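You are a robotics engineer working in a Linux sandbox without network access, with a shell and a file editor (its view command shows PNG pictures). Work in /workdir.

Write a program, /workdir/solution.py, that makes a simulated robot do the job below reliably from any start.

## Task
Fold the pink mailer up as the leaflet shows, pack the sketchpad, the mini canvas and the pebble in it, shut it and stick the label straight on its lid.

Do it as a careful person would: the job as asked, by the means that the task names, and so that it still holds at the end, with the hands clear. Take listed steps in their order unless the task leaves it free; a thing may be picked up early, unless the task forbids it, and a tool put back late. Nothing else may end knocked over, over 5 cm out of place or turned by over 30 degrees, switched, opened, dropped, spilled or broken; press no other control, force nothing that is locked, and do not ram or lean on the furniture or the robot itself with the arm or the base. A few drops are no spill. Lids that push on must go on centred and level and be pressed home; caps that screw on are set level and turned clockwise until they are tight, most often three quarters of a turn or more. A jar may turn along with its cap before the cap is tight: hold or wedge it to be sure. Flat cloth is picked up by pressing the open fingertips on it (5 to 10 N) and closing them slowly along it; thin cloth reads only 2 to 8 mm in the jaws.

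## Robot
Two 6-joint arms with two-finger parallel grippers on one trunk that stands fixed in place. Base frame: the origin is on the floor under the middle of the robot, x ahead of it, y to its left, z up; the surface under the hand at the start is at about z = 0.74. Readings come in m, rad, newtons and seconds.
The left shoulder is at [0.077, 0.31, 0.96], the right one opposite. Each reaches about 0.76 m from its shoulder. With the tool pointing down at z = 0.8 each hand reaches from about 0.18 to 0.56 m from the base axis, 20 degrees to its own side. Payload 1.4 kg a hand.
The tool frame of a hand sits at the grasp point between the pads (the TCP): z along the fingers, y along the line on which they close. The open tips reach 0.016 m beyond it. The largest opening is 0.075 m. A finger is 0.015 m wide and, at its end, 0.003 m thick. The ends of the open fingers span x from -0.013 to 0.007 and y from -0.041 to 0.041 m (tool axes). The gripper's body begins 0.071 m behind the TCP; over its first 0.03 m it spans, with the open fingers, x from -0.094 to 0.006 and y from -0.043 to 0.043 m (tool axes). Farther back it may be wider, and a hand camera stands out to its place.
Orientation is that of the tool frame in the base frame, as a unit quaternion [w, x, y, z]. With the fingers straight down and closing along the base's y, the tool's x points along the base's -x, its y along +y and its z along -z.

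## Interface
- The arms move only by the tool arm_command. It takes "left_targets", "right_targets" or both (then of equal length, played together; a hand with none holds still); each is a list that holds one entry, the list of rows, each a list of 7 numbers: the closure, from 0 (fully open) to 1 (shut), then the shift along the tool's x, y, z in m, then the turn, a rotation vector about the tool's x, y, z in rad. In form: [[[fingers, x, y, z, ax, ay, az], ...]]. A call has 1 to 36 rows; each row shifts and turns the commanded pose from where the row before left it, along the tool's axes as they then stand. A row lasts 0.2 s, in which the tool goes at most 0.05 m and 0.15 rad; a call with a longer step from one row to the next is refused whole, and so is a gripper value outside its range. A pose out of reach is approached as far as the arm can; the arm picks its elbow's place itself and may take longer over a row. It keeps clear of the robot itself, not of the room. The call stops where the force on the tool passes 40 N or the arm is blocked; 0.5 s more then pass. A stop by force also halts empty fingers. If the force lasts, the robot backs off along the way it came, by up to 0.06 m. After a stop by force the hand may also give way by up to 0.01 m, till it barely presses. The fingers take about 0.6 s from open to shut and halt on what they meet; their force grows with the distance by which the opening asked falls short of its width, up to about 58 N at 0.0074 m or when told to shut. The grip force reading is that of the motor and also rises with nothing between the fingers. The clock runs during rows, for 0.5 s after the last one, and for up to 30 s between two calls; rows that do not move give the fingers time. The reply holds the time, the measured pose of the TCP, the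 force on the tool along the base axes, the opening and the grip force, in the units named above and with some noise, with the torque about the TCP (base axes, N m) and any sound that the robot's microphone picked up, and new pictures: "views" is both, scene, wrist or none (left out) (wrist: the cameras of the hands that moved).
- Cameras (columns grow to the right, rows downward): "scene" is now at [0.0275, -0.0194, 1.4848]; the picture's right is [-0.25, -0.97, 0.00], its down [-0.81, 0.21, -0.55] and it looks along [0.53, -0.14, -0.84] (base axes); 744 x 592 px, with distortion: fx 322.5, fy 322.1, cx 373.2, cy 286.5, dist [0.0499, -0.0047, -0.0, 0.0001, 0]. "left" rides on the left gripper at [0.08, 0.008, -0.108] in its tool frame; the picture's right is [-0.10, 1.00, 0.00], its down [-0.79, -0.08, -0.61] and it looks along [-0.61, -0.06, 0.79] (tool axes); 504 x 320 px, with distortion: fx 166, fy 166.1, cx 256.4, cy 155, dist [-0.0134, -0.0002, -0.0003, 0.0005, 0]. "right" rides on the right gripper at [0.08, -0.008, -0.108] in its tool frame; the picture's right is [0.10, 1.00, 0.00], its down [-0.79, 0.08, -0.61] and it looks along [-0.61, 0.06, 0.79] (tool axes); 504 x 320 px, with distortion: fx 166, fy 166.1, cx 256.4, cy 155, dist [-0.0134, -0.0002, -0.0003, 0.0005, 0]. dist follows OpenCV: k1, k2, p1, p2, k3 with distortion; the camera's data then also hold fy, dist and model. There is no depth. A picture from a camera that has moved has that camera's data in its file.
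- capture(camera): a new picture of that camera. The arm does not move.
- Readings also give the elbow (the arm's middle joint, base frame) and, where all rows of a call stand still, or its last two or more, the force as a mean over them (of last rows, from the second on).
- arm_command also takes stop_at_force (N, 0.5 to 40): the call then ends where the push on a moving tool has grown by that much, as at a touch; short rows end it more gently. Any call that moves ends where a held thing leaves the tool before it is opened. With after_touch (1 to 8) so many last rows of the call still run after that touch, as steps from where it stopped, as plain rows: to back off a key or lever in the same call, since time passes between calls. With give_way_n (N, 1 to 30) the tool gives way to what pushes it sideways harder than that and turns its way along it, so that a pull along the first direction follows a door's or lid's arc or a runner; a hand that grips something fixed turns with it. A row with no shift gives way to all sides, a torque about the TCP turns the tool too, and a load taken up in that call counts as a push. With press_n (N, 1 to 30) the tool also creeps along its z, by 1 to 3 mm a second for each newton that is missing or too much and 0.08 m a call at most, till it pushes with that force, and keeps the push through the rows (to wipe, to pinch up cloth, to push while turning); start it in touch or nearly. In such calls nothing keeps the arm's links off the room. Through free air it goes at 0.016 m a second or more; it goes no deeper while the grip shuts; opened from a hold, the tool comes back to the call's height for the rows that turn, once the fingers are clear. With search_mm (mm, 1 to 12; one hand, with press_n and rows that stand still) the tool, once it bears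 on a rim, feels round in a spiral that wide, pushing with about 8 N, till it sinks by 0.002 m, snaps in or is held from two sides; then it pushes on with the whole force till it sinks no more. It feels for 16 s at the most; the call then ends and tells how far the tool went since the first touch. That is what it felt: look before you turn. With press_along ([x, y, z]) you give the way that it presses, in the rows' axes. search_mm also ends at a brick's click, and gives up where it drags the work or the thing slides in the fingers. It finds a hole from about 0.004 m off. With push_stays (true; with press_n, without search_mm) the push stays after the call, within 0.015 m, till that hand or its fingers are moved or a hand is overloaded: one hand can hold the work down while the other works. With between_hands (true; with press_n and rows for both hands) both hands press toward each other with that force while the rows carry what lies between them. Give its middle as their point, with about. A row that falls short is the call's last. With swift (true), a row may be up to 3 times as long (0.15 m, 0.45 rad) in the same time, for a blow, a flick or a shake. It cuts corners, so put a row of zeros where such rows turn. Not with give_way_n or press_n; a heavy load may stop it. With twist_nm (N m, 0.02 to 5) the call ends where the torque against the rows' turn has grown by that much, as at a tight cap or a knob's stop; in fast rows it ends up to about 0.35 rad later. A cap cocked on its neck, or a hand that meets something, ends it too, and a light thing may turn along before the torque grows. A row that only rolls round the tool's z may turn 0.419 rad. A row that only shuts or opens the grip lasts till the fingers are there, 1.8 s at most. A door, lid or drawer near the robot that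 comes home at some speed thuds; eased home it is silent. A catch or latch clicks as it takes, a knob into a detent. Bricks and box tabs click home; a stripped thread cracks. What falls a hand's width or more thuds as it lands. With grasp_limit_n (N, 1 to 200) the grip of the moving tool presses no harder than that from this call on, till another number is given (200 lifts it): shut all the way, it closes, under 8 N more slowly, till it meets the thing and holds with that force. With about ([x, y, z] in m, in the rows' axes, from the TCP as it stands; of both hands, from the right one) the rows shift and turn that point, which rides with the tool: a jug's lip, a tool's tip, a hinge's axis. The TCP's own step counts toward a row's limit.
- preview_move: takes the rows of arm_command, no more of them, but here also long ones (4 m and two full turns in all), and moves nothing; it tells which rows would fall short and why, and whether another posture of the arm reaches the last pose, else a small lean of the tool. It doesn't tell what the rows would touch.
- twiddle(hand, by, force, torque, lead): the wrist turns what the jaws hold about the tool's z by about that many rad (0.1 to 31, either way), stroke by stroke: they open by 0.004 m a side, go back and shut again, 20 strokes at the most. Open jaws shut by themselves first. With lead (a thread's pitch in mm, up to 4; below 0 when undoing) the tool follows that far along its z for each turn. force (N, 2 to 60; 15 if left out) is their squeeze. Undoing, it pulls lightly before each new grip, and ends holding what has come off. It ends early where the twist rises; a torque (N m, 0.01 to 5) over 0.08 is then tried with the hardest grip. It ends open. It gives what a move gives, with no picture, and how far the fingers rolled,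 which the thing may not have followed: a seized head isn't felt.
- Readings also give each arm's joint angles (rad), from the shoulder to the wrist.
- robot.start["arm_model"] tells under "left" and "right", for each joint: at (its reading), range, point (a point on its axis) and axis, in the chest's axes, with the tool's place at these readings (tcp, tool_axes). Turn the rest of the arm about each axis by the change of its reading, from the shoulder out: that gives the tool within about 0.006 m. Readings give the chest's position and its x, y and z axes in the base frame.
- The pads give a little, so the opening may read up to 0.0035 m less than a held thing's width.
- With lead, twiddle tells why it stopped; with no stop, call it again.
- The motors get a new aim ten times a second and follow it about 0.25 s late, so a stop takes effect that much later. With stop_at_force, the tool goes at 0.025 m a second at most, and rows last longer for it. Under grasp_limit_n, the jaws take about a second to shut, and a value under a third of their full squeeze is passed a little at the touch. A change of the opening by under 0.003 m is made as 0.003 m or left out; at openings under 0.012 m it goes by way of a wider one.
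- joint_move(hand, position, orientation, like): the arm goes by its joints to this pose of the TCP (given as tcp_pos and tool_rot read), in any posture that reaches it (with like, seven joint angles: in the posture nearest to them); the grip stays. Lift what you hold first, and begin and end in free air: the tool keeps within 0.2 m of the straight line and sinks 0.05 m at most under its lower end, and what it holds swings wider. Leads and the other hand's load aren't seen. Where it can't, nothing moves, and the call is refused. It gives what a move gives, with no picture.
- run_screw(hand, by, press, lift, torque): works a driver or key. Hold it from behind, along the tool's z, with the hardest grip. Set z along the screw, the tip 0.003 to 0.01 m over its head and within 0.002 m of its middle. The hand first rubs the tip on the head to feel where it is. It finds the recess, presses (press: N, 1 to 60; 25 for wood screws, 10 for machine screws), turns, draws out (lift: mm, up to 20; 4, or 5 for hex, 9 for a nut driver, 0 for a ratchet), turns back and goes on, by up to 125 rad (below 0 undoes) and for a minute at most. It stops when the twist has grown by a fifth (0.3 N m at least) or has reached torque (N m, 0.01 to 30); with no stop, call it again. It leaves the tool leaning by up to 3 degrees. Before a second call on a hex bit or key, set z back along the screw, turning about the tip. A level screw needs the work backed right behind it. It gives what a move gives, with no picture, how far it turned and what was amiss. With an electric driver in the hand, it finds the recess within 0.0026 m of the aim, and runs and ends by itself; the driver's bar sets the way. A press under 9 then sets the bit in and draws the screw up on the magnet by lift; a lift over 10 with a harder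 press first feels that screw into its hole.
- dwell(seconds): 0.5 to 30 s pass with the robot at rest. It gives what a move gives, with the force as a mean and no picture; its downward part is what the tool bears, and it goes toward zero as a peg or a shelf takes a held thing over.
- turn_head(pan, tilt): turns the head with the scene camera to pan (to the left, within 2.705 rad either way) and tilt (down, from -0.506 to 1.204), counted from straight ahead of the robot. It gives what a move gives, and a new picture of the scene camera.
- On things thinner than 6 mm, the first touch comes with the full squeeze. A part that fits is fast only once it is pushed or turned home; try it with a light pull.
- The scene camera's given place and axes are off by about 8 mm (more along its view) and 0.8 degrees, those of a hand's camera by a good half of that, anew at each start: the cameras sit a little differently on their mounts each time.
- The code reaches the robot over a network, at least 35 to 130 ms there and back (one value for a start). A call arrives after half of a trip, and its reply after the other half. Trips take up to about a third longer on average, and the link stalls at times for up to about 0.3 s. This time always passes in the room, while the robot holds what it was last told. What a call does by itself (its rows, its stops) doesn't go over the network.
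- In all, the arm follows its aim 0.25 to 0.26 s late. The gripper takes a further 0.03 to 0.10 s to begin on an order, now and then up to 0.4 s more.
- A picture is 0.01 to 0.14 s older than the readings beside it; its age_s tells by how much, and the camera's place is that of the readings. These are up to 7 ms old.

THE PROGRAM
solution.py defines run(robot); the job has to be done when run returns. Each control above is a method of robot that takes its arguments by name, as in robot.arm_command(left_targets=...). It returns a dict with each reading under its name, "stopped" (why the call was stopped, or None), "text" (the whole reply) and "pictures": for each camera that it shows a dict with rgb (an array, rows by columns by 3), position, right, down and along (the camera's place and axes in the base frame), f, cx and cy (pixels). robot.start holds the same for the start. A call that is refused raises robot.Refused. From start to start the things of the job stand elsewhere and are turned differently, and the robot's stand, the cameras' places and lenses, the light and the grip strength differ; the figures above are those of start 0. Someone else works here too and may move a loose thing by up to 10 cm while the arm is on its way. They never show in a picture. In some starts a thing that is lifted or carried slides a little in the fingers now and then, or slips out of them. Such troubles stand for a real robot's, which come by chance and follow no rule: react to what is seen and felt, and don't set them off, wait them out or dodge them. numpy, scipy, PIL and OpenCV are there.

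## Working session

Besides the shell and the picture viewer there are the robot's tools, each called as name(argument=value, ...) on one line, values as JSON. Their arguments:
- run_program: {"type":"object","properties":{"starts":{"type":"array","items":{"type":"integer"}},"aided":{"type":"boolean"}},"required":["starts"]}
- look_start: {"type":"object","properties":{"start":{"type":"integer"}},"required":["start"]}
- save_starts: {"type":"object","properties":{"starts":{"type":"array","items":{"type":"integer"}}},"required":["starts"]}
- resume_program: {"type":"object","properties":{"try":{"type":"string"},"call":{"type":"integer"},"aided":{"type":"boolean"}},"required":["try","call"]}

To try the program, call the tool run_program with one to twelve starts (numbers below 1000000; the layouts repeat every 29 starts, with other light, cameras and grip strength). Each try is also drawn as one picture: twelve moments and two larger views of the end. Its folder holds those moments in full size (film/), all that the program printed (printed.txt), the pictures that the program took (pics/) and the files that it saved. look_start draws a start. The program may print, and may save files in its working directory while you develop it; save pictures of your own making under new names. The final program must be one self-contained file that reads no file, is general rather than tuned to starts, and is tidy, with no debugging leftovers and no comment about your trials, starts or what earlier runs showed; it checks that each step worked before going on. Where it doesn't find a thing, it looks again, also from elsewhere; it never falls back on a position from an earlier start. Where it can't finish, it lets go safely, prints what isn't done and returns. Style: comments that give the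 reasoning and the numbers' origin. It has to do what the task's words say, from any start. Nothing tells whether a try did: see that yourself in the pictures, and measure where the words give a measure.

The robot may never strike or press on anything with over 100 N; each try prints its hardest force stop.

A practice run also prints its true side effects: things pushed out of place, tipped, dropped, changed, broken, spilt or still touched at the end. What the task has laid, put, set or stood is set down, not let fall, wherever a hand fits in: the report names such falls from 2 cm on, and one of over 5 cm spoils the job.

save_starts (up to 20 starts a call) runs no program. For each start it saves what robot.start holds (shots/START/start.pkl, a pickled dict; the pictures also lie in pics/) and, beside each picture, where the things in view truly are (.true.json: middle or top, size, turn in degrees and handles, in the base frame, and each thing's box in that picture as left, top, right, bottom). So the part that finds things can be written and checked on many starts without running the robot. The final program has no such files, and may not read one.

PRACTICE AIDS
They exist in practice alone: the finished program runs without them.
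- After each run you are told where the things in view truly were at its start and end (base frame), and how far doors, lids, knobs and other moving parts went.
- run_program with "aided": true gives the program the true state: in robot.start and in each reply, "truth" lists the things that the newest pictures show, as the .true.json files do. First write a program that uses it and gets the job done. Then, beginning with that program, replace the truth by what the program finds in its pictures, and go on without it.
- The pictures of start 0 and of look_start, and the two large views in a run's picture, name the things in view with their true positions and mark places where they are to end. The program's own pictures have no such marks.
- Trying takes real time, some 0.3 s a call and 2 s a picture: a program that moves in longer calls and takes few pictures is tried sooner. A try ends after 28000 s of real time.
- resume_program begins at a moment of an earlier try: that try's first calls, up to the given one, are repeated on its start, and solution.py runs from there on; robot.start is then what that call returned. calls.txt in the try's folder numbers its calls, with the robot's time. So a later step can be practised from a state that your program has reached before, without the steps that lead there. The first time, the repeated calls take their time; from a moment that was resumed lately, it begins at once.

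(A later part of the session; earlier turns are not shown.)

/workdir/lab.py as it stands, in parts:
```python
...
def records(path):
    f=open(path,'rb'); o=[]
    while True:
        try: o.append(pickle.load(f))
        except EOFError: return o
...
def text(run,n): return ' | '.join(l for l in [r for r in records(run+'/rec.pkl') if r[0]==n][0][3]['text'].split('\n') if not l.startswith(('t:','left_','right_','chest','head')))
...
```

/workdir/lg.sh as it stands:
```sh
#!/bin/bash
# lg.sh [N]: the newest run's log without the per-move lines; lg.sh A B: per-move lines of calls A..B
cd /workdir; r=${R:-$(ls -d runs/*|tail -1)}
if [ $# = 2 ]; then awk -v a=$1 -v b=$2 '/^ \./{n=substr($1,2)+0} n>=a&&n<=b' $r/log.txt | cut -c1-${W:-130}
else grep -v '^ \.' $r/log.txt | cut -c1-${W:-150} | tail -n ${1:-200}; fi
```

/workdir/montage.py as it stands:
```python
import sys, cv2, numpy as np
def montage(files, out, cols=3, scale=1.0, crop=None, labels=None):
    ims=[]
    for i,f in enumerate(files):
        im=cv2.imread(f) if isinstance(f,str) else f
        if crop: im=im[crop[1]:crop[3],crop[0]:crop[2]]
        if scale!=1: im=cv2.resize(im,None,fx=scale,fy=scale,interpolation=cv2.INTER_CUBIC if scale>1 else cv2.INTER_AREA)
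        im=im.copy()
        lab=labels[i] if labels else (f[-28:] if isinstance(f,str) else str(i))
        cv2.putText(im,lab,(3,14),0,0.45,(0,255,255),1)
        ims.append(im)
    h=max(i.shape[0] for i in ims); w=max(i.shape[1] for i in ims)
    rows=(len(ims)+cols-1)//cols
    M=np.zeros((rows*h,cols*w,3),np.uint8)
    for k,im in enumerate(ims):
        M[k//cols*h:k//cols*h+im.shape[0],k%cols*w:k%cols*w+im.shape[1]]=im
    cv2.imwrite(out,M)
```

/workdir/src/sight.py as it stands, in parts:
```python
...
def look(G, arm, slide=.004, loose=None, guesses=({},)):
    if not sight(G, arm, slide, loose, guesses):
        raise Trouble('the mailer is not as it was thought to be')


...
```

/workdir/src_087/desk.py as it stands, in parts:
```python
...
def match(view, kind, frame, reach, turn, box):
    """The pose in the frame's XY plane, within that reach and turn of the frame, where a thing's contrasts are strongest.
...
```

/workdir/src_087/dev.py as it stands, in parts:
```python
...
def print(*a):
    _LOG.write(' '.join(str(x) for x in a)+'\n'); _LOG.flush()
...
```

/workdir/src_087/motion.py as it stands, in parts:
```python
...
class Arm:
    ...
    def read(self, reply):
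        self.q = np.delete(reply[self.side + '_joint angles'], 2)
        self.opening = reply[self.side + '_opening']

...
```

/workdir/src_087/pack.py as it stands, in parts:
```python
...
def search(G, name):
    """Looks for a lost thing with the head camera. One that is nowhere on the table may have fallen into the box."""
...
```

```bash
cd /workdir && grep -n "def text" -A10 lab.py; sed -n 1,60p src/dev.py | cut -c1-200; sed -n '/^def pack(/,/^def pack_goods/p' src/pack.py
```

```text
52:def text(run,n): return ' | '.join(l for l in [r for r in records(run+'/rec.pkl') if r[0]==n][0][3]['text'].split('\n') if not l.startswith(('t:','left_','right_','chest','head')))
53-def relook(run,n,loose={},guesses=({},),slide=.004,bend={},true=True):
54-    """repeats the look of call n from the last mark's state (with the true place and angles known before, if true)"""
55-    G=rig_at(run,n); recs=records(run+'/rec.pkl'); k,name,kw,d=[r for r in recs if r[0]==n][0]
56-    for m,_,_,r in recs:
57-        if m<=n:
58-            for t in r.get('truth') or []: G.robot.tr[t['name']]=t
59-            for a in G.arms:
60-                if a.side+'_opening' in r: a.read(r)
61-    G.robot.fresh={TRUE[t['name'][12:]] for t in d.get('truth') or [] if t['name'][12:] in TRUE}; G.robot.n=n
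62-    cam=kw.get('camera','scene'); fn=sorted(glob.glob(run+'/pics/*_%s.png'%cam))
import pickle, time, builtins, os
_LOG=open('log.txt','w'); _T0=time.time(); INFO={}; FAKE=False; STATE=None; STOP_AT=None; SAY=True; LOST_MAX=99
def print(*a):
    _LOG.write(' '.join(str(x) for x in a)+'\n'); _LOG.flush()
def f3(v, k=1000): return '[' + ' '.join('%.0f' % (k * x) for x in v) + ']'
TRUE={'front wall':'front','back wall':'back','lid':'lid','tuck flap':'tuck'}
for _w,_s in(('left',-1),('right',1)):
    for _a,_b in {'front ear':'front ear','back ear':'back ear','outer wall':'outer','wall top':'top','inner wall':'inner','lid wing':'wing'}.items(): TRUE[_w+' '+_a]=(_b,_s)
def short(n): return n if isinstance(n,str) else 'LR'[n[1]>0]+''.join(w[0] for w in n[0].split())
class Rec:
    def __init__(S,robot):
        S._r=robot; S.start=robot.start; S.Refused=robot.Refused; S._f=open('rec.pkl','wb'); S.tr={}; S.n=0; S.t=0; S.fresh=set(); S._log('start',{},robot.start)
    def _log(S,n,k,r):
        d={a:b for a,b in r.items() if a!='pictures'}; S.t=r.get('t',S.t)
        d['pictures']={c:{a:b for a,b in p.items() if a!='rgb'} for c,p in r.get('pictures',{}).items()}
        for t in r.get('truth') or []: S.tr[t['name']]=t
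        if d['pictures']: S.fresh={TRUE[t['name'][12:]] for t in r.get('truth') or [] if t['name'][12:] in TRUE}
        if not FAKE: pickle.dump((S.n,n,k,d),S._f); S._f.flush()
    def __getattr__(S,n):
        f=getattr(S._r,n)
        def g(**k):
            r=f(**k); S.n+=1; S._log(n,k,r); return r
        return g
def true_angles(G): return {TRUE[k[12:]]:t['now'] for k,t in G.robot.tr.items() if k[12:] in TRUE and 'now' in t}
def true_place(G):
    m=G.robot.tr.get('pink mailer'); return None if m is None else np.array([*m['centre'][:2],m['yaw']])
def trace(G,a,reply):
    M=G.box.frame; R=M[:3,:3].T; tip=apply(a.tcp,a.aim.at)
    snd=[l for l in reply['text'].split('\n') if not l.startswith(('t:','left','right','chest','head'))]
    print(' .%d'%G.robot.n,a.side[0],f3(apply(inv(M),tip)),'e',f3(R@a.lag),f3(R@rotvec(a.tcp[:3,:3]@a.aim.tip[:3,:3].T),57.3),'F',f3(R@reply[a.side+'_force'],1),'g%.1f/%.0f'%(a.opening*1000,reply[a.si
def _arg(a):
    if isinstance(a,Arm): return a.side[0].upper()
    if callable(a): return a.__name__
    if isinstance(a,(np.ndarray,tuple)): return '('+' '.join(map(_arg,a))+')'
    return str(a) if a is None or isinstance(a,str) else '%.3g'%a
def trace_choice(G,step,best):
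    if G.rehearsing: return
    e=G.ease_of(step,*best); print('>',step.__name__,*map(_arg,best),*(['ease %.2f'%(e-G.slack),G.why] if e<1 else []),'SLACK'*(G.slack>0))
def trace_route(G,arm,route,most):
    if most<-.004: print('ROUTE',arm.side,G.robot.n,'%.0f mm'%(most*1000),len(set(route)))
def trace_look(G,arm,view,fit,loose,good,d9):
    ta=true_angles(G); m=true_place(G); b=G.box; fresh=G.robot.fresh
    d=f3(b.place*[1,1,.001]) if m is None else 'dm[%.0f %.0f %.0f]'%((b.place[0]-m[0])*1000,(b.place[1]-m[1])*1000,wrap(b.place[2]-m[2]))
    print('look%d'%G.robot.n,'s' if arm is None else arm.side[0],'' if good else 'BAD','%d/%d'%(fit.hits,fit.misses),d,'d'+f3(d9[6:]*[1,1,.001]),'h'+f3(d9[:3])+'%.1f'%np.degrees(length(d9[3:6])),
          ' '.join('%s=%.0f'%(short(n),b.angle[n])+('(%.0f)'%ta[n] if n in fresh else '') for n in NAMES if n in loose or (n in fresh and abs(ta[n]-b.angle[n])>7)))
    im=cv2.resize(view.rgb[...,::-1].astype(np.uint8),None,fx=1.5,fy=1.5,interpolation=cv2.INTER_CUBIC)
    for p,h,ms in zip(*INFO.get((fit.hits,fit.misses),([],[],[]))): cv2.circle(im,tuple(np.round(((p+.5)*1.5-.5)*16).astype(int).tolist()),16,(0,255,255) if h else (0,0,255) if ms else (255,0,0),-1,cv
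    INFO.clear(); cv2.imwrite('look%03d.jpg'%G.robot.n,im)
def trace_find(view,name,top,share):
    t=_G[0].robot.tr.get(name) if _G else None
    print('find',_G[0].robot.n if _G else '',name,'%.2f'%share,f3(top[:3,3]),'%.0f'%heading_of(top),'' if t is None else 'err'+f3(top[:2,3]-t['centre'][:2])+'%.0f'%wrap(heading_of(top)-t['yaw'],90))
def trace_chart(G,rgb,grid):
    im=np.ascontiguousarray(rgb[...,::-1].astype(np.uint8)); px=lambda P:np.round((np.asarray(P)[:,:2]-grid[0,0])/.005).astype(np.int32)
    cv2.polylines(im,[px(G.desk.outline)],True,(255,255,255),1)
    for n,c in G.desk.clouds.items():
        for p in px(c): cv2.circle(im,tuple(p.tolist()),0,{'leaflet':(255,0,0),'board':(0,255,255),'clutter':(0,0,255)}.get(n,(255,0,255)),-1)
    cv2.imwrite('chart.png',np.rot90(im[:,50:250])[:,::-1])
def _say(G,txt,*arms):
    if G.rehearsing or FAKE or not SAY or not G.robot.tr: return
    o={}
def pack(G, arm, name, turn, pitch):
    return pick(G, arm, name, turn, pitch, BERTHS[name].off) and stow(G, arm, name, pitch)


def pack_as_it_lies(G, name):
    G.do(pack, [(G.left, name, turn, pitch) for pitch in BERTHS[name].pitches for turn in range(0, 360, symmetry(name))])


def fetch(G, name):
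    """Takes a thing that offers no grip fit for its berth in any way that it can, and lays it down where it does."""
    height, others = KINDS[name].height, [cloud for key, cloud in G.desk.clouds.items() if key not in (name, 'board')]
    tree = cKDTree(np.vstack([*others, G.box.points()])[:, :2])
    spots = sorted(itertools.product(np.arange(.34, .58, .03), np.arange(0, .45, .03)), key=lambda spot: math.dist(spot, (.44, .22)))

    def lay_down(G, pitch, x, y, heading):
        top = on_table(x, y, heading) @ pose(p=(G.desk.level((x, y, 0)) - TABLE + height) * UP)
        rim = apply(top, [(*polar(.05, a), 0) for a in range(0, 360, 45)])
        G.need(min(map(G.desk.margin, rim)), 0, .02, "the table's edge")
        G.need(tree.query((x, y))[0] * (len(set(map(G.desk.level, rim))) == 1), .055, .075, 'other things')
        set_down(G, G.left, functools.partial(at_goods, top, name, pitch, 0), jump=True)
        G.desk.note(name, top)
        if G.rehearsing:
            pack_as_it_lies(G, name)

    def bring(G, turn, pitch):
        places = [(pitch, *spot, heading) for spot in spots for heading in (-90, -120, -60)]
        return pick(G, G.left, name, turn, pitch, 0) and G.do(lay_down, places)

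    # Jaws that close askew by up to 25 degrees still pass the thing. A hand that leans far reaches far.
    grips = list(itertools.product(range(0, 360, symmetry(name)), (0, -12, 12, -25, 25), (20, 0, 33, 39, 44, -20, -32)))
    G.do(bring, [(turn + skew, pitch) for turn, skew, pitch in grips], [abs(skew) / 20 + abs(pitch) / 100 for _, skew, pitch in grips])


def room_to_pack(G):
    for name in GOODS:
        G.do(stow, [(G.left, name, pitch) for pitch in BERTHS[name].pitches[:1]])


def pack_goods(G, name):
```

```bash
cd /workdir && cat > t24.py <<'E'
from lab import *
r=sys.argv[1]; R=records('runs/'+r+'/rec.pkl')
for n in sys.argv[2:]:
    k,name,kw,d=[x for x in R if x[0]==int(n)][0]
    print(n,name,d.get('stopped'),repr(d['text'][:900]))
    for a,b in kw.items(): print(a,np.round(np.array(b[0]),3) if 'targets' in a else b)
E
python3 t24.py 087_start73 363; sed -n '/^def set_down/,/^def stow/p' src/pack.py
```

```text
363 arm_command None "t: 790.9\nleft_tcp_pos: [0.3499, -0.1884, 0.8784]\nleft_tool_rot: [0.276, 0.621, 0.704, -0.207]\nleft_force: [0.2, -1.1, -0.1]\nleft_moment: [-0.03, -0.01, 0.04]\nleft_opening: 0.0611\nleft_finger_force: 0.1\nleft_joint angles: [0.993, 0.778, 0.0, 1.257, 0.436, 1.332, -0.37]\nleft_elbow: [0.1718, 0.1281, 1.148]\nright_tcp_pos: [0.2253, -0.4908, 0.9889]\nright_tool_rot: [-0.017, -0.032, 0.999, -0.027]\nright_force: [0.5, 0.0, 0.4]\nright_moment: [0.0, -0.01, -0.03]\nright_opening: 0.0\nright_finger_force: 46.2\nright_joint angles: [-0.695, 0.024, 0.0, 1.773, 1.333, 1.634, -0.759]\nright_elbow: [0.0799, -0.317, 1.2242]\nleft joints allow a turn about the tool's z of: [1.571, -2.443]\nchest position: [0.0002, -0.0002, 0.9598]\nchest axes: [[1.0, 0.0, 0.0], [0.0, 1.0, 0.0], [0.0, 0.0, 1.0]]\nhead pan, tilt: [-0.099, 0.972]"
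left_targets [[ 0.19 -0.03  0.01 -0.02 -0.02 -0.04  0.01]
 [ 0.19 -0.01  0.   -0.01 -0.   -0.01  0.  ]
 [ 0.19 -0.01  0.   -0.01 -0.   -0.01  0.  ]
 [ 0.19 -0.02  0.   -0.03  0.    0.    0.  ]
 [ 0.19 -0.02  0.   -0.03  0.    0.    0.  ]]
def set_down(G, arm, W, jump=False):
    """Lowers what the hand holds till it is borne, and lets go. W makes the waypoints, from their height and the jaws' gap."""
    if jump:
        G.jump(arm, W(.075, wait=1))
    G.move(arm, G.trimmed(arm, W(.03, speed=.07, wait=1)))
    if not G.rehearsing and arm.lag[2] > .012:
        raise Trouble('the thing has caught on the way down')
    G.move(arm, G.trimmed(arm, W(0, speed=.04)), W(-.003, push=downward(2), wait=1))
    if not holds_goods(G, arm):
        raise Trouble('the thing has slipped from the jaws')
    gap = min(OPEN, (.052 if G.rehearsing or FAKE else arm.opening) + .009)
    G.clasp(arm, gap)
    arm.load = 0
    G.move(arm, W(.03, gap, speed=.08), W(.11, gap))


def stow(G, arm, name, pitch):
```

```bash
cd /workdir && cat > t25.py <<'E'
from lab import *
r=sys.argv[1]; R=records('runs/'+r+'/rec.pkl')
for n in sys.argv[2:]:
    k,name,kw,d=[x for x in R if x[0]==int(n)][0]
    print(n,name,d.get('stopped'),text('runs/'+r,int(n))[:300], d.get('left_tcp_pos'))
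E
python3 t25.py 087_start73 359 360 361
cat > t26.py <<'E'
# free-air errors that persist: rotation error > 1.8 deg with no force
import glob,re,sys
for f in sorted(glob.glob('runs/08[2-7]_start*/log.txt')):
    run=[];o=[]
    for l in open(f):
        m=re.match(r' \.(\d+) ([lr]) \[.*?\] e \[(.*?)\] \[(.*?)\] F \[(.*?)\]',l)
        if m:
            e,r,F=[list(map(float,m[k].split())) for k in (3,4,5)]
            z=float(re.match(r' \.\d+ [lr] \[\S+ \S+ (\S+)\]',l)[1])
            if z>95 and max(map(abs,F))<=2 and (sum(x*x for x in r)>=5 or sum(x*x for x in e)>=12**2): o.append(m[1]+m[2])
    if o: print(f[5:-8],' '.join(o[:25]))
E
python3 t26.py
```

```text
359 arm_command None left joints allow a turn about the tool's z of: [1.745, -2.443] [0.3497, -0.1961, 0.7985]
360 arm_command None left joints allow a turn about the tool's z of: [1.571, -2.443] [0.3526, -0.198, 0.7676]
361 arm_command None left hand out of reach, approached as far as the arm can: row 1 (row 1: the arm can't take that pose from this posture; short by 0.0 m and 0.052 rad) | left joints allow a turn about the tool's z of: [1.571, -2.443] [0.3525, -0.199, 0.7688]
082_start29 373r
082_start31 251l 490r
082_start32 447l 451r 453l 464r
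082_start34 368l
082_start35 415l 434l 485r 507r
082_start36 386r
082_start37 414r
082_start38 389l
082_start43 425r
082_start44 224r 496l 563r 573r 574r
082_start45 389l
084_start35 511r 514r 517r 524r 539r 548r 551r 554r 561r 591r 598r
086_start30 320l 327l 328l 335l 342l 343l 349l 351l 359l 362l 364l 366l 367l 372l 375l 386l 389l 394l 408l 410l 443l 448l 454l 455l 460l
086_start40 395l
086_start41 395l
086_start42 428r 460r
086_start47 412l 431r
086_start60 500r 565r 579l 581r 587r
086_start64 387l 405r
086_start73 262l 263l
087_start30 461l 561l 579r 597r
087_start39 435r
087_start48 481r 502l
087_start58 467r
087_start60 201l
087_start61 306r
087_start62 342r 470l 531r 534r
087_start65 652r
087_start73 363l 370l 372l 382l 389l 391l 401l 403l 409l 410l 416l 419l 421l 423l 424l 429l 437l 443l 448l 454l 466l 472l 477l 483l 488l
```

```bash
cd /workdir && cat > t27.py <<'E'
from lab import *
for r in sorted(glob.glob('runs/08[4-7]_start*')):
    o=[]
    for k,name,kw,d in records(r+'/rec.pkl'):
        m=re.search(r'out of reach.*?row (\d+) \((.*?)\)',d.get('text','')) if name=='arm_command' else None
        if m or (name=='arm_command' and d.get('stopped')):
            n=max(len(v[0]) for a,v in kw.items() if 'targets' in a)
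            o.append('%d(%d rows) %s'%(k,n,re.sub(r"the arm |row \d+: |short by |that pose from this",'',m[2]) if m else d['stopped'][:50]))
    if o: print(r[5:],' | '.join(o)[:420])
E
python3 t27.py
```

```text
086_start30 319(1 rows) can't take  posture; 0.0 m and 0.052 rad
086_start39 457(2 rows) stopped in row 2 (left hand): the held thing left 
086_start40 335(4 rows) stopped in row 4 (left hand): the held thing left  | 336(2 rows) stopped in row 2 (left hand): the held thing left 
086_start42 505(19 rows) would meet the robot's body; 0.013 m and 0.017 rad | 509(19 rows) would meet the robot's body; 0.005 m and 0.0 rad | 513(19 rows) would meet the robot's body; 0.006 m and 0.017 rad | 517(19 rows) would meet the robot's body; 0.005 m and 0.017 rad | 521(19 rows) would meet the robot's body; 0.013 m and 0.017 rad
086_start46 378(10 rows) stopped in row 9 (right hand): the force on the to
086_start47 430(25 rows) stopped in row 25 (right hand): the held thing lef
086_start60 571(4 rows) stopped in row 2 (right hand): the held thing left | 575(4 rows) stopped in row 3 (right hand): the held thing left
086_start62 298(10 rows) stopped in row 9 (right hand): the force on the to
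086_start73 17(11 rows) stopped in row 11 (right hand): the arm was blocke | 256(21 rows) would meet the other arm; 0.004 m and 0.035 rad | 387(11 rows) stopped in row 11 (left hand): the arm was blocked
087_start30 460(1 rows) can't take  posture; 0.0 m and 0.052 rad | 468(4 rows) stopped in row 4 (left hand): the held thing left 
087_start48 501(19 rows) stopped in row 19 (left hand): the held thing left
087_start58 445(25 rows) stopped in row 25 (left hand): the held thing left | 446(2 rows) stopped in row 1 (left hand): the held thing left 
087_start60 192(4 rows) stopped in row 4 (left hand): the arm was blocked; | 245(3 rows) would meet the robot's body; 0.003 m and 0.017 rad | 246(1 rows) would meet the robot's body; 0.012 m and 0.052 rad
087_start61 265(19 rows) stopped in row 4 (right hand): the force on the to | 293(21 rows) stopped in row 14 (right hand): the held thing lef | 294(8 rows) stopped in row 4 (right hand): the held thing left
087_start62 320(21 rows) stopped in row 13 (right hand): the held thing lef | 321(9 rows) stopped in row 4 (right hand): the held thing left | 322(6 rows) stopped in row 5 (right hand): the held thing left
087_start63 352(4 rows) stopped in row 4 (left hand): the held thing left  | 429(25 rows) stopped in row 25 (left hand): the held thing left | 430(2 rows) stopped in row 1 (left hand): the held thing left  | 451(25 rows) stopped in row 25 (right hand): the held thing lef
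087_start65 50(13 rows) stopped in row 13 (right hand): the force on the t | 615(25 rows) stopped in row 25 (right hand): the held thing lef | 661(7 rows) stopped in row 4 (right hand): the held thing left
087_start73 361(1 rows) can't take  posture; 0.0 m and 0.052 rad
```

```bash
cd /workdir && cat an14.py; python3 an14.py 086 3 | cut -c1-150; for s in 42 58; do echo "--- $s"; R=runs/087_start$s W=170 ./lg.sh 196 216; done
```

```text
from lab import *
for r in sorted(glob.glob('runs/%s_start*'%sys.argv[1]),key=lambda s:int(s.split('start')[1])):
    L=open(r+'/log.txt').read().split('\n')
    ks=[i for i,l in enumerate(L) if l.startswith('two ')][:int(sys.argv[2]) if len(sys.argv)>2 else 1]
    for k in ks:
        one=[l for l in L[k-4:k] if l.startswith(' .')]
        n2=int(one[-1][2:].split()[0]); nl=[int(re.match(r'look(\d+)',l)[1]) for l in L[k:] if l.startswith('look') and l[4].isdigit()][:1]
        tr={}; o=[]
        for n,_,_,d in records(r+'/rec.pkl'):
            for t in d.get('truth') or []:
                if 'now' in t: tr[t['name'][12:]]=t['now']
            if n in [n2+1]+nl: o.append('f%.1f b%.1f Rfe%.0f Rbe%.0f'%tuple(tr.get(k,-1) for k in ('front wall','back wall','right front ear','right back ear')))
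        print(r[-2:],re.sub(r' g.*','',one[-1][1:]),L[k][L[k].index('dm'):],' -> '.join(o))
30 .206 r [90 -1 59] e [-1 1 -2] [-0 1 0] F [0 2 18] dm[-1 -2 0]  f42.2 b92.3 Rfe93 Rbe88 -> f90.8 b88.2 Rfe94 Rbe86
39 .210 r [87 2 60] e [-4 3 -1] [1 1 0] F [-1 4 21] dm[0 -2 0]  f44.9 b88.3 Rfe95 Rbe88 -> f92.3 b86.0 Rfe95 Rbe88
39 .367 r [82 15 61] e [-9 16 -1] [3 2 1] F [0 4 18] dm[-2 -1 1]  f53.4 b92.2 Rfe93 Rbe88 -> f53.4 b45.4 Rfe85 Rbe88
39 .428 r [91 1 60] e [-2 3 -2] [0 1 0] F [0 3 20] dm[0 1 0]  f53.3 b91.3 Rfe87 Rbe87 -> f53.3 b87.5 Rfe87 Rbe80
40 .200 r [88 0 61] e [-3 2 -1] [-0 1 0] F [0 3 22] dm[1 1 1]  f45.5 b92.3 Rfe95 Rbe88 -> f92.3 b88.2 Rfe95 Rbe88
41 .215 r [91 -1 60] e [-1 0 -2] [-1 0 0] F [-1 3 20] dm[0 -3 -0]  f45.7 b92.2 Rfe95 Rbe84 -> f92.3 b88.9 Rfe94 Rbe82
42 .224 r [91 -3 61] e [-0 -2 -0] [-2 0 0] F [0 3 21] dm[-2 0 0]  f45.4 b92.3 Rfe93 Rbe90 -> f90.3 b92.3 Rfe93 Rbe90
46 .305 r [89 -0 59] e [-3 1 -2] [0 1 0] F [0 3 22] dm[-1 0 -0]  f45.8 b92.3 Rfe92 Rbe89 -> f92.3 b87.8 Rfe91 Rbe86
47 .230 r [91 -2 62] e [-1 -0 0] [-1 -0 0] F [-1 2 19] dm[-1 -5 0]  f45.0 b92.3 Rfe92 Rbe91 -> f89.2 b87.6 Rfe92 Rbe88
48 .245 r [91 -1 59] e [-0 -0 -3] [-1 0 0] F [1 4 19] dm[-1 -2 1]  f45.0 b92.3 Rfe96 Rbe91 -> f89.8 b92.3 Rfe95 Rbe86
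48 .395 r [90 1 60] e [-1 2 -2] [-0 0 1] F [1 3 18] dm[-0 -1 1]  f51.4 b91.1 Rfe96 Rbe88 -> f91.7 b91.1 Rfe92 Rbe84
48 .533 r [89 0 60] e [-2 1 -2] [0 1 1] F [-1 4 18] dm[-1 -1 1]  f52.0 b92.1 Rfe68 Rbe88 -> f91.2 b92.1 Rfe66 Rbe88
60 .227 r [90 8 62] e [-1 9 -0] [2 1 1] F [0 4 19] dm[1 -5 4]  f44.6 b89.6 Rfe100 Rbe89 -> f92.3 b78.3 Rfe99 Rbe89
62 .200 r [87 1 60] e [-4 3 -1] [-0 1 0] F [-1 3 20] dm[1 -2 -0]  f39.7 b92.3 Rfe98 Rbe89 -> f39.7 b88.8 Rfe97 Rbe86
64 .194 r [89 -0 61] e [-2 1 -1] [-1 1 0] F [-1 5 20] dm[-3 -4 2]  f45.7 b92.3 Rfe91 Rbe89 -> f91.6 b84.8 Rfe90 Rbe87
73 .246 r [89 -1 62] e [-3 0 0] [0 1 0] F [1 5 18] dm[-1 -2 -0]  f45.3 b89.5 Rfe94 Rbe87 -> f92.3 b85.9 Rfe93 Rbe87
--- 42
 .196 l [-89 22 39] e [2 -1 2] [0 0 0] F [-0 -3 0] g2.1/57 
 .198 l [-89 18 35] e [2 -2 0] [0 -0 0] F [1 4 10] g2.1/56 
> capture R 1 3 ease 0.45 the other arm 
 .200 r [94 -19 128] e [1 0 0] [0 0 -0] F [0 0 -1] g32.9/0 
 .202 r [94 -93 98] e [2 1 -1] [-0 -0 -0] F [1 -1 0] g67.4/0 
look203 r  228/31 dm[2 -1 -0] d[1 0 1] h[0 -0 -0]0.5 front=44 back=89(92) Lo=22(20) Rfe=85(86) Rbe=86
 .205 r [94 -95 68] e [2 1 -0] [-0 -0 -0] F [-0 -1 1] g67.4/0 
 .207 r [90 -36 62] e [-1 -3 2] [-1 0 -0] F [1 -3 12] g67.4/0 
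one Rfe=93 dm[-2 1 0] 
 .210 r [91 -11 62] e [-0 -9 0] [-3 0 -0] F [0 3 23] g71.1/0 
two Rfe=92 dm[-2 1 0] 
> roll_side L -1 -31 36 16 ease 0.23 out of reach 
 .213 l [-92 -35 107] e [0 -0 0] [0 -0 -0] F [-0 -0 -1] g32.1/0 
 .215 l [-173 -15 88] e [0 -0 3] [0 0 -0] F [1 -4 -0] g40.3/0 
look216 l BAD 109/97 dm[-5 12 -10] d[2 -12 9] h[-1 -1 -2]0.4 front=89(42) back=90 lid=3 Lo=22(19) Lt=48(48) Li=10(11) Rfe=85(71)
locking the left side: the mailer is not as it was thought to be
== looking round | call 216 t 483 real 953 [396 -184 -139]
--- 58
 .197 l [-90 26 44] e [0 -1 3] [-0 -0 -0] F [1 -2 0] g2.1/58 
 .199 l [-88 16 36] e [3 -4 2] [-1 -1 -0] F [1 1 11] g2.1/58 
> capture R 1 3 ease 0.91 the other arm 
 .201 r [91 -21 131] e [-1 -2 3] [0 0 0] F [0 1 -1] g31.9/0 
 .203 r [95 -99 96] e [4 -1 -1] [-0 -1 0] F [1 0 0] g66.8/0 
look204 r  247/26 dm[2 3 0] d[1 -12 8] h[1 1 2]0.6 front=41(42) back=88(90) Lo=22(19) Rfe=88(89) Rbe=87
 .206 r [94 -101 65] e [3 -1 -1] [-0 -1 -0] F [-0 -0 0] g66.8/0 
 .208 r [92 -29 61] e [1 4 0] [1 -0 0] F [2 -0 8] g66.8/0 
one Lbe=80 Lo=13 Lt=52 Rfe=92 dm[0 -6 3] 
 .211 r [95 -24 58] e [4 -22 -3] [-6 -0 -0] F [-1 -2 12] g71.7/2 
two Lbe=80 Lo=13 Lt=52 Rfe=77 dm[0 -6 3] 
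> roll_side L -1 -25 36 36 ease 0.69 other things 
 .214 l [-95 -29 111] e [-2 -1 -1] [0 0 -0] F [-1 2 0] g32.1/0 
 .216 l [-174 -14 87] e [-1 1 2] [0 0 0] F [0 -3 0] g40.0/0 
look217 l BAD 137/108 dm[-13 12 -9] d[9 -13 9] h[0 -1 -1]0.3 front=89(45) back=90 lid=0 Lo=22(18) Lt=48(52) Li=16(13) Rfe=88(77)
locking the left side: the mailer is not as it was thought to be
== looking round | call 217 t 508 real 967 [376 -164 -133]
```

```bash
cd /workdir && diff <(sed -n '/^def capture/,/^def note_click/p' src_086/fold.py) <(sed -n '/^def capture/,/^def draw_walls/p' src_087/fold.py) | cut -c1-170; cat > an18.py <<'E'
from lab import *
# each left roll: walls at the look before it, and whether it locked
for r in sorted(glob.glob('runs/08[2-9]_start*')+glob.glob('runs/09*_start*')):
    if len(sys.argv)>1 and r[5:8] not in sys.argv[1:]: continue
    L=open(r+'/log.txt').read().split('\n'); R=records(r+'/rec.pkl'); o=[]
    ks=[i for i,l in enumerate(L) if l.startswith('> roll_side L')]
    for k in ks:
        e=next((i for i in range(k+1,len(L)) if L[i].startswith(('> ','=='))),len(L))
        ns=[int(l[2:].split()[0]) for l in L[k:e] if l.startswith(' .')]
        sh=[int(L[i-1][2:].split()[0])+1 for i in range(k,e) if L[i].startswith('shut') and L[i-1].startswith(' .')]
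        lk=[int(re.match(r'look(\d+)',l)[1]) for l in L[k:e] if re.match(r'look\d',l)]
        if not lk: continue
        tr={};s=''
        for n,_,_,d in R:
            for t in d.get('truth') or []:
                if 'now' in t: tr[t['name'][12:]]=t['now']
            if n==lk[0]: s='f%.0f b%.0f o%.0f'%(tr['front wall'],tr['back wall'],tr['left outer wall'])
            if sh and n==sh[0]: s+='>f%.0f b%.0f'%(tr['front wall'],tr['back wall'])
        click=any('click' in d.get('text','') for n,_,_,d in R if ns[0]<=n<=ns[-1])
        o.append(s+(' OK' if click else ' x'))
    print(r[5:8],r[14:],' | '.join(o)[:200])
E
python3 an18.py
```

```text
7c7
<     box, gap = G.box, OPEN - .004
---
>     box, gap = G.box, .067
34,36c34,36
<     G.move(arm, W(a, a + gap * across, share=.2, push=(0, 2, -14), turn=.3), W(a, a + gap * across, share=.5, push=(0, 1, -20), wait=1),
<            # At its stop the front wall leans in by 2 degrees, and would catch the inner wall on its top edge.
<            W(a - .004 * across, a + gap * across, share=.5, push=downward(20), wait=1))
---
>     G.move(arm, W(a, a + gap * across, share=.2, push=(0, 2, -14), turn=.3), W(a, a + gap * across, share=.5, push=(0, .5, -20), wait=1),
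>            # At their stops the walls lean in by 2 degrees, and would catch the inner wall on their top edges.
>            W(a - .004 * across, a + gap * across, share=.53, push=(0, -1.2, -20), wait=1))
43,208c43
< def roll_side(G, arm, s, pitch, lean, low_lean):
<     """Raises an outer wall, rolls the inner one over the ears, and pushes it down till its tabs click into the base."""
<     box, W = G.box, at_side(G.box, s, -.015, pitch)
<     flap = ('outer', s), ('top', s), ('inner', s)
< 
<     def inner_tip(p, gap, lean, *push, **pace):
<         return W(p, p - polar(gap, lean), *push, **pace)
< 
<     def outer_tip(q, gap, lean, *push, **pace):
<         return W(q + polar(gap, lean), q, *push, **pace)
< 
<     def under(outer, off=0, force=0, **pace):
<         # While the wall is flatter than the fingers, their side lifts its upper edge; later their tips push on its face.
<         tilt = np.interp(outer, (30, 100), (low_lean, 25))
<         normal, reach = min(tilt, 90 - outer), np.interp(outer, (40, 80), (low_lean / 1800, .014))
<         inwards, Z = on_outer(outer) + polar(reach, normal - 90) - polar(np.interp(outer, (40, 60), (.008, .004)) + off, normal)
<         return inner_tip((inwards, max(Z, .006)), .001, tilt, force, outer - 90, grip=0, **pace)
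< 
<     def across(Z, gap, force=0, lean=0, inwards=.0034, **pace):
<         return outer_tip((inwards, Z) - polar(gap / 2, lean), gap, lean, force, share=.5, **pace)
< 
<     def on_ridge(Z, force=0, **pace):
<         return across(Z, .003, force, 6, .0075, **pace)
< 
<     def level():
<         return .016 if G.rehearsing else apply(arm.tcp, TIP)[2] - TABLE
< 
<     def hear_click():
<         if 'click' in G.heard and s not in box.locked:
<             box.locked = (*box.locked, s)
<             box.bend({**dict.fromkeys((*flap, ear(-1, s), ear(1, s)), 90), 'front': 88, 'back': 88, 'lid': 0})
<             box.expect({'front': 3, 'back': 3, 'lid': 3})
<             G.release(G.other(arm))
<             G.park(G.other(arm))
< 
<     G.heard = ''
<     G.jump(arm, inner_tip((-.08, .085), .04, lean - 6, wait=1))
<     look(G, arm, .004, {'front': 5, 'back': 7, 'lid': 2, flap[0]: 6, flap[1]: 4, flap[2]: 6}, box.guesses)
<     if min(box.angle['front'], box.angle['back']) < 72:
<         raise Trouble('the walls have fallen back')
<     box.expect(dict.fromkeys(flap, 8), *[dict(zip(flap, angles)) for angles in ((49, 55, 58), (49, 56, 34), (90, 73, 106), (45, 50, 15))])
<     start = box.angle[flap[0]]
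<     if start < 38:
<         # The shut fingers lift the outer wall from below and bend it past upright, so that it comes to rest half up.
<         G.move(arm, inner_tip((-.078, .045), .001, low_lean), under(start, .014, speed=.08), under(start, .004, speed=.04),
<                *[under(outer, force=3, speed=.08) for outer in np.linspace(start, 102, 6)[1:]],
<                under(70), under(45, .002), inner_tip((-.06, .05), .001, low_lean))
<     if rolled(box.angle, s):
<         G.move(arm, across(.095, .034, lean=10), across(.05, .034, lean=3), across(.018, .034, lean=3, speed=.08, wait=1))
<     else:
<         # One finger pushes the outer wall up and the other one the inner wall over; the hand turns upright and goes down.
<         G.move(arm, inner_tip((-.043, .075), .044, lean - 2, wait=1), *[
<             outer_tip(on_outer(outer, r, off), gap, tilt, *push, speed=.08) for outer, r, off, gap, tilt, *push in (
<                 (50, .056, .006, .044, lean - 2, 2, 20), (70, .052, .002, .044, 38, 4, 10), (90, .05, .0015, .038, 35, 5, 20),
<                 (90, .044, .002, .036, 14, 4, 60), (90, .03, .002, .036, 3, 5, 90))],
<                outer_tip((-.002, .017), .034, 4, 5, speed=.06, wait=2))
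<     # The tabs rub over the base on their way to the slots. They only get there if the jaws shut low down and don't push.
<     Z = level()
<     G.move(arm, outer_tip((-.002, Z), .034, 3))
<     if Z < .045:
<         G.move(arm, across(Z - .002, SIDE_WALL, grip=0, wait=3), squeeze=HARD)
<     G.say('shut', arm)  #dev
<     upright = G.rehearsing or .005 < arm.opening < .0115 or FAKE
<     for squeeze in (10, 6):
<         if upright and 'click' not in G.heard:
<             # Jaws that are eased slide down, and their friction takes the inner wall along.
<             Z = level()
<             G.move(arm, across(Z, SIDE_WALL, grip=0), across(Z - .005, SIDE_WALL, 20, grip=0, wait=2), squeeze=squeeze)
<     Z = level()
<     G.move(arm, across(Z, SIDE_WALL, grip=arm.grip), across(Z, .022, wait=1))
<     hear_click()
<     G.move(arm, across(max(Z, .045), .022), across(.083, .022, lean=10), squeeze=HARD)
<     if upright and s not in box.locked:
<         # Tabs that have stopped on the slots' edges go in under a push on the wall's top.
<         G.move(arm, on_ridge(.078, wait=1))
<         G.move(arm, G.trimmed(arm, on_ridge(.069, speed=.04)), on_ridge(.067, 20, wait=2), on_ridge(.07), on_ridge(.09))
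<         G.heard += 'click' * (G.rehearsing or FAKE)
<         hear_click()
<     G.move(arm, outer_tip((-.025, .115), .04, 10, share=.5, wait=1))
<     if sight(G, arm, .006, box.loose, box.guesses):
<         box.expect({})
< 
< 
< def press_ridge(G, arm, s, camera, lean):
<     def W(Z, force=0, **pace):
<         return way(G.box.frame, [s * .0865, -.028, Z], (camera, 0, 0), lean, gap=0, push=downward(force), **pace)
< 
<     G.jump(arm, W(.135, wait=1))
<     look(G, arm, .006, {'lid': 3})
<     G.move(arm, W(.078, speed=.1, wait=1))
<     G.move(arm, G.trimmed(arm, W(.069, speed=.04)), W(.067, 24, wait=2))
<     G.say('ridge', arm)  #dev
<     G.move(arm, W(.07), W(.12))
< 
< 
< def press_home(G, s):
<     """The tabs catch with the wall's top 10 degrees short of level. Only an upright hand has the 24 N for the rest of the way."""
<     G.box.pressed = (*G.box.pressed, s)
<     G.do(press_ridge, [(arm, s, camera, (s * lean, pitch)) for pitch in (-3, -12) for lean in (0, 10)
<                        for arm in (G.arms[s > 0], G.arms[s < 0]) for camera in (-s, s)])
< 
< 
< EAR_PITCHES = (-33, -38, -43, -27)
< ROLL_LEANS = (44, 44), (36, 36), (36, 16)   # the last is for where the feeder stands close beside the flap
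< 
< 
< def raise_front(G):
<     G.do(raise_wall, [(G.right, 1, -1, first, last, False) for first, last in ((-35, 25), (-30, 25), (-25, 25), (-20, 25), (-25, 18))])
< 
< 
< def roll_left(G):
<     G.do(roll_side, [(G.left, -1, pitch, *leans) for leans in ROLL_LEANS for pitch in (-25, -19, -31)])
< 
< 
< def raise_back(G):
<     if G.box.angle['base'] > 6:
<         G.do(rock_down, [(G.right, first) for first in (15, 5, 25)])
<     G.do(hold_base, [(G.left, -.015, -.042, (-13, pitch)) for pitch in (-27, -33)])
<     G.do(raise_wall, [(G.right, 1, 1, first, last, True) for first, last in ((25, -42), (25, -34), (18, -42), (32, -28))])
< 
< 
< def close_left(G):
<     """The walls only stay up once a side is locked, so the right hand keeps them up while the left one rolls its side."""
<     G.do(hold_ear, [(G.left, -1, pitch) for pitch in EAR_PITCHES])
<     G.do(capture, [(G.right, 1, tilt) for tilt in (3, 6)])
<     for _ in range(4):
<         roll_left(G)
<         if G.box.locked:
<             return
<     raise Trouble('the left side has not clicked')
< 
< 
< def lock_left(G):
<     """With its lid upright the blank fits where it didn't, so where room is scarce it is slid on by the raised back wall."""
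<     def close_at(G, place):
<         G.box.place = place
<         G.box.bend({'back': 90, 'base': 0})
<         weigh_place(G, G.box.frame)
<         G.move(G.right, on_ear(G.box, 1, 1, 94, -38))
<         G.right.let_go = lambda: None
<         close_left(G)
< 
<     def raise_and_close(G):
<         raise_back(G)
<         for _ in range(3):
<             if remoteness(best, G.box.place) < .2 or G.ease_of(close_left, floor=enough + G.slack):
<                 break
<             # The ear's crease is upright now, so the blank swings about it and may lag by 15 degrees.
<             G.need(.2, 0, 1, 'the blank follows badly')
<             slide(G, G.right, best)
<             press(G, G.right, 6)
<             look(G, G.right, .012, {'back': 3, ear(1, 1): 10, ('outer', 1): 4, ('outer', -1): 4})
<         close_left(G)
< 
<     best = best_place(G, (.39, -.12, -130), close_at)
<     enough = min(.1, G.ease_of(close_at, best) / 2)
<     arrange(G, best, raise_and_close)
< 
< 
< def lock_right(G):
<     if not hooked(G.box, 1):
<         G.do(hook_flap, [(G.right, 1, pitch) for pitch in (-16, -8, -24, 0)])
<     if hooked(G.box, 1) and not creased(G.box, 1):
<         crease_side(G, 1, [G.right])
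<     if creased(G.box, 1):
<         G.do(roll_side, [(G.right, 1, pitch, *leans) for leans in ROLL_LEANS for pitch in (-22, -30, -15)])
---
> def draw_walls_in(G, arm):
082 29 f92 b89 o18>f91 b89 OK
082 31 f39 b92 o24 x | f92 b88 o27>f91 b88 OK
082 32 f92 b89 o27>f91 b89 OK
082 33 
082 34 f90 b89 o25>f91 b89 OK
082 35 f92 b84 o19>f91 b84 x | f91 b84 o90>f91 b84 OK
082 36 f92 b86 o27>f91 b86 OK
082 37 f92 b87 o19>f90 b87 OK
082 38 f44 b92 o10>f86 b92 OK
082 43 f92 b88 o22>f91 b88 OK
082 44 f91 b86 o14>f90 b86 OK
082 45 f92 b86 o20>f91 b86 OK
083 35 
084 35 
085 35 
086 30 f91 b88 o28>f91 b88 OK
086 39 f92 b86 o18>f91 b86 x | f91 b85 o50>f91 b85 x | f91 b85 o50>f91 b85 x | f92 b85 o50>f91 b85 x | f53 b45 o28 x | f53 b88 o28>f53 b88 x | f53 b86 o51>f88 b86 x | f88 b80 o51>f88 b80 x | f89 b81 o51>f90 
086 40 f92 b88 o28>f91 b88 OK
086 41 f92 b89 o31>f91 b89 OK
086 42 f90 b92 o17>f90 b92 OK
086 46 f92 b88 o29>f91 b88 OK
086 47 f89 b88 o20>f88 b88 OK
086 48 f90 b92 o18>f89 b92 x | f89 b92 o51>f88 b92 x | f87 b92 o52>f86 b92 x | f84 b92 o52>f83 b92 x | f92 b91 o29>f91 b91 x | f91 b91 o52>f91 b91 x | f91 b91 o52>f90 b91 x | f90 b91 o44 x | f91 b92 o34>f91 
086 60 f92 b78 o16>f91 b78 x | f92 b79 o50>f90 b79 x | f92 b81 o50>f91 b81 x | f92 b82 o50>f91 b82 OK
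086 62 f40 b89 o28>f91 b89 x | f91 b88 o90>f91 b88 OK
086 64 f92 b85 o21>f91 b85 OK
086 73 f92 b86 o24 x
087 30 f85 b90 o15>f32 b36 x | f38 b36 o45 x | f39 b76 o34 x | f87 b92 o35>f86 b92 OK
087 39 f89 b88 o25>f89 b88 OK
087 42 f42 b92 o19 x | f89 b92 o18>f90 b92 OK
087 46 
087 48 f84 b92 o18 x | f90 b86 o18>f90 b86 OK
087 58 f45 b90 o18 x | f90 b89 o13>f90 b89 OK
087 60 f89 b78 o20>f89 b77 x | f40 b77 o48 x
087 61 f87 b90 o20>f87 b90 OK
087 62 f92 b89 o21>f91 b89 OK
087 63 f92 b89 o27>f91 b89 x | f91 b90 o90>f91 b91 OK
087 65 f90 b86 o17>f89 b86 x | f89 b86 o90>f90 b86 x | f89 b86 o39>f90 b86 x | f88 b86 o51 x | f92 b86 o28>f91 b86 x | f91 b86 o90>f91 b87 x | f92 b86 o50>f91 b88 OK
087 73 f90 b85 o22>f91 b86 OK
```

```bash
cd /workdir && R=runs/087_start65 W=150 ./lg.sh 206 290 | cut -c1-140
```

```text
 .208 l [-90 -27 114] e [2 1 2] [0 0 0] F [1 2 0] g31.9/0 stops so far: 1, the hardest at 40 N
 .210 l [-174 -16 86] e [-1 -1 1] [-0 0 0] F [1 -2 0] g39.9/0 stops so far: 1, the hardest at 40 N
look211 l  262/69 dm[0 1 0] d[-0 -3 2] h[-0 -0 -0]0.2 front=91(90) back=86(86) lid=-0 Lo=17(17) Lt=52(54) Li=13(10)
 .213 l [-154 -17 48] e [-1 -2 -2] [-0 0 0] F [-0 0 -0] g0.0/41 stops so far: 1, the hardest at 40 N
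 .215 l [-61 -23 14] e [0 -8 -5] [-2 -0 -0] F [0 -0 4] g32.3/1 stops so far: 1, the hardest at 40 N
 .217 l [-59 -20 15] e [2 -5 -0] [-1 -0 -0] F [1 -1 1] g34.6/5 stops so far: 1, the hardest at 40 N
 .219 l [-89 -15 15] e [1 -0 4] [-0 -0 -0] F [0 -1 3] g8.7/40 stops so far: 1, the hardest at 40 N
shut Li=110 Lo=90 Lt=70 Rbe=89 Rfe=94 dm[-0 -3 -1] 
 .222 l [-88 -19 11] e [2 -4 0] [-1 -0 -0] F [1 -1 18] g8.4/40 stops so far: 1, the hardest at 40 N
 .224 l [-88 -18 11] e [2 -3 5] [-1 -0 -1] F [1 -1 19] g8.4/40 stops so far: 1, the hardest at 40 N
 .226 l [-91 -15 16] e [-1 -0 5] [0 -0 -0] F [1 0 -0] g21.7/0 stops so far: 1, the hardest at 40 N
 .228 l [-90 -17 80] e [-1 -2 -3] [-0 -0 0] F [0 0 -0] g21.7/0 stops so far: 1, the hardest at 40 N
 .230 l [-86 -17 79] e [-1 -2 1] [0 0 0] F [-0 -2 0] g3.0/0 stops so far: 1, the hardest at 40 N
 .232 l [-87 -17 89] e [-2 -2 -1] [-1 0 0] F [-0 0 -0] g3.0/0 stops so far: 1, the hardest at 40 N
 .234 l [-99 -15 118] e [-0 0 -1] [-0 -0 0] F [0 0 -1] g39.5/0 stops so far: 1, the hardest at 40 N
look235 l  246/50 dm[0 0 0] d[0 -2 -1] h[0 -0 0]0.2 Lo=90(90) Lt=73(70) Li=106(109)
> roll_side L -1 -31 44 44 ease 0.27 the other arm 
 .237 l [-175 -14 85] e [-2 1 0] [0 0 0] F [0 -2 -0] g39.5/0 stops so far: 1, the hardest at 40 N
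look238 l  237/37 dm[1 1 -0] d[-1 0 -0] h[-0 -1 -0]0.0 front=90(89) back=86(86) lid=-1 Lo=89(90) Lt=73(70) Li=106
 .240 r [88 -7 60] e [1 -1 -2] [-1 0 -0] F [0 4 18] g67.3/0 stops so far: 1, the hardest at 40 N
 .242 l [-102 16 51] e [-12 31 33] [7 2 1] F [-3 1 6] g33.8/1 stops so far: 1, the hardest at 40 N
 .244 l [-71 1 64] e [-10 16 11] [4 2 1] F [-1 1 2] g33.4/1 stops so far: 1, the hardest at 40 N
shut Lbe=92 Li=60 Lo=35 Lt=63 Rbe=94 Rfe=98 dm[2 -9 -5] 
 .247 l [-95 -10 67] e [-6 5 4] [1 1 0] F [-0 1 -0] g21.7/0 stops so far: 1, the hardest at 40 N
 .249 l [-90 -15 80] e [-0 -0 -3] [-0 -0 0] F [0 1 -1] g21.7/0 stops so far: 1, the hardest at 40 N
 .251 l [-98 -16 119] e [-0 -1 1] [0 -0 -0] F [1 -1 -0] g39.5/0 stops so far: 1, the hardest at 40 N
look252 l  238/22 dm[1 -1 1] d[3 -8 -4] h[0 -0 0]0.1 Lo=37(39) Lt=57(56) Li=61(62) Rfe=87(98) Rbe=86(94)
> roll_side L -1 -31 44 44 ease 0.06 the other arm 
 .254 l [-175 -16 86] e [-2 -1 1] [0 0 0] F [0 -1 -0] g39.5/0 stops so far: 1, the hardest at 40 N
look255 l  221/27 dm[1 -0 0] d[-0 0 -0] h[-0 -0 -0]0.1 front=90(89) back=80 lid=-2 Lo=39(39) Lt=57(56) Li=60(62) Rfe=87(97) Rbe=86(93)
 .257 r [84 -9 60] e [1 -1 -2] [-1 1 -1] F [-1 4 16] g64.2/0 stops so far: 1, the hardest at 40 N
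 .259 l [-61 -22 18] e [0 -7 -1] [-1 0 -0] F [0 -0 6] g33.1/4 stops so far: 1, the hardest at 40 N
 .261 l [-59 -20 20] e [2 -5 2] [-1 -1 -0] F [-0 -1 1] g32.7/2 stops so far: 1, the hardest at 40 N
 .263 l [-89 -18 17] e [1 -3 3] [-1 0 -0] F [2 -3 1] g8.4/56 stops so far: 1, the hardest at 40 N
shut Lfe=90 Li=123 Lo=90 Rfe=97 dm[-1 -1 -1] 
 .266 l [-88 -21 11] e [2 -6 -1] [-1 -0 -0] F [1 1 14] g9.1/12 stops so far: 1, the hardest at 40 N
 .268 l [-87 -19 6] e [3 -4 0] [-1 -0 -0] F [1 1 13] g9.1/7 stops so far: 1, the hardest at 40 N
 .270 l [-89 -16 9] e [1 -1 3] [-0 -0 -0] F [-0 -1 0] g22.4/0 stops so far: 1, the hardest at 40 N
 .272 l [-91 -14 83] e [-1 1 0] [0 -0 0] F [1 1 -1] g22.0/0 stops so far: 1, the hardest at 40 N
 .274 l [-86 -15 80] e [0 0 2] [-0 -1 -0] F [-1 -2 3] g2.3/0 stops so far: 1, the hardest at 40 N
 .276 l [-83 -16 84] e [3 -1 -6] [-1 0 -0] F [-1 -0 -2] g2.3/0 stops so far: 1, the hardest at 40 N
 .278 l [-99 -15 116] e [-1 -0 -3] [-0 -0 -0] F [1 0 -0] g40.3/0 stops so far: 1, the hardest at 40 N
look279 l  217/52 dm[1 0 0] d[-1 0 -0] h[-0 -0 0]0.1 Lo=50(51) Lt=51(46) Li=55(60) Rfe=87(95)
> roll_side L -1 -31 44 44 ease 0.07 the other arm 
 .281 l [-173 -19 83] e [-0 -4 -2] [-0 -0 0] F [-0 0 0] g40.3/0 stops so far: 1, the hardest at 40 N
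look282 l  143/54 dm[1 0 0] d[-0 0 -0] h[0 0 0]0.1 front=88(88) back=72 lid=-2 Lo=51(51) Lt=50(46) Li=54(60) Rfe=87(95)
locking the left side: the walls have fallen back
== looking round | call 282 t 558 real 1045 [399 -139 -130]
 .284 l [-217 -47 94] e [-1 -2 -10] [-1 -1 -0] F [-0 0 -0] g60.4/0 stops so far: 1, the hardest at 40 N
 .286 r [92 -6 143] e [1 1 1] [-0 0 0] F [-0 -0 -0] g74.5/0 stops so far: 1, the hardest at 40 N
 .288 l [-244 -73 132] e [0 -1 4] [0 0 -0] F [0 0 -0] g74.9/0 stops so far: 1, the hardest at 40 N
 .289 l [-375 -534 232] e [-0 -2 2] [1 -0 -0] F [-1 1 0] g74.9/0 stops so far: 1, the hardest at 40 N
```

```bash
cd /workdir && cat > t28.py <<'E'
from lab import *
r=sys.argv[1]; R=records('runs/'+r+'/rec.pkl')
for k,name,kw,d in R:
    if int(sys.argv[2])<=k<=int(sys.argv[3]) and name=='arm_command':
        s='left' if 'left_targets' in kw else 'right'
        print(k,kw.get('grasp_limit_n'),[round(x[0],3) for x in kw[s+'_targets'][0]][-8:],d[s+'_opening'],d[s+'_finger_force'],text('runs/'+r,k)[:100])
E
python3 t28.py 087_start65 217 226; python3 t28.py 087_start39 212 222;  grep -h -A2 "^shut L" runs/08[67]_start*/log.txt | grep "^ \." | grep -o "g[0-9.]*/[0-9]*" | cut -d/ -f2 | sort -n | uniq -c | tr '\n' ';'
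```

```text
217 None [0.547] 0.0346 5.2 left joints allow a turn about the tool's z of: [0.349, -1.92] | stops so far: 1, the hardest at 40 
219 200 [0.773, 1.0, 1.0, 1.0, 1.0] 0.0087 40.0 left joints allow a turn about the tool's z of: [2.269, -1.92] | stops so far: 1, the hardest at 40 
222 10 [1.0, 1.0, 1.0, 1.0, 1.0, 1.0, 1.0, 1.0] 0.0084 39.8 left joints allow a turn about the tool's z of: [2.269, -1.92] | stops so far: 1, the hardest at 40 
224 6 [1.0, 1.0, 1.0, 1.0, 1.0, 1.0, 1.0, 1.0] 0.0084 39.8 left joints allow a turn about the tool's z of: [2.269, -1.92] | stops so far: 1, the hardest at 40 
226 None [1.0, 1.0, 1.0, 1.0, 0.707, 0.707] 0.0217 0.0 left joints allow a turn about the tool's z of: [2.269, -1.92] | stops so far: 1, the hardest at 40 
213 None [0.493, 0.52, 0.52, 0.52, 0.52, 0.547, 0.547, 0.547] 0.0342 0.4 left joints allow a turn about the tool's z of: [2.094, -1.92]
215 None [0.547] 0.0342 0.3 left joints allow a turn about the tool's z of: [0.175, -1.92]
217 200 [0.773, 1.0, 1.0, 1.0, 1.0] 0.0084 54.9 left joints allow a turn about the tool's z of: [2.094, -1.92]
220 10 [1.0, 1.0, 1.0, 1.0, 1.0, 1.0, 1.0, 1.0] 0.009 11.1 left joints allow a turn about the tool's z of: [1.396, -2.094] | heard: click, click
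222 None [1.0, 1.0, 1.0, 1.0, 0.707, 0.707] 0.0222 0.6 left joints allow a turn about the tool's z of: [2.094, -1.92]
     17 0;      2 1;      1 4;      1 5;     16 6;     13 7;      5 8;      1 9;     10 10;      6 11;     12 12;     13 13;      3 14;      2 24;      1 25;      1 26;      2 32;      2 40;
```

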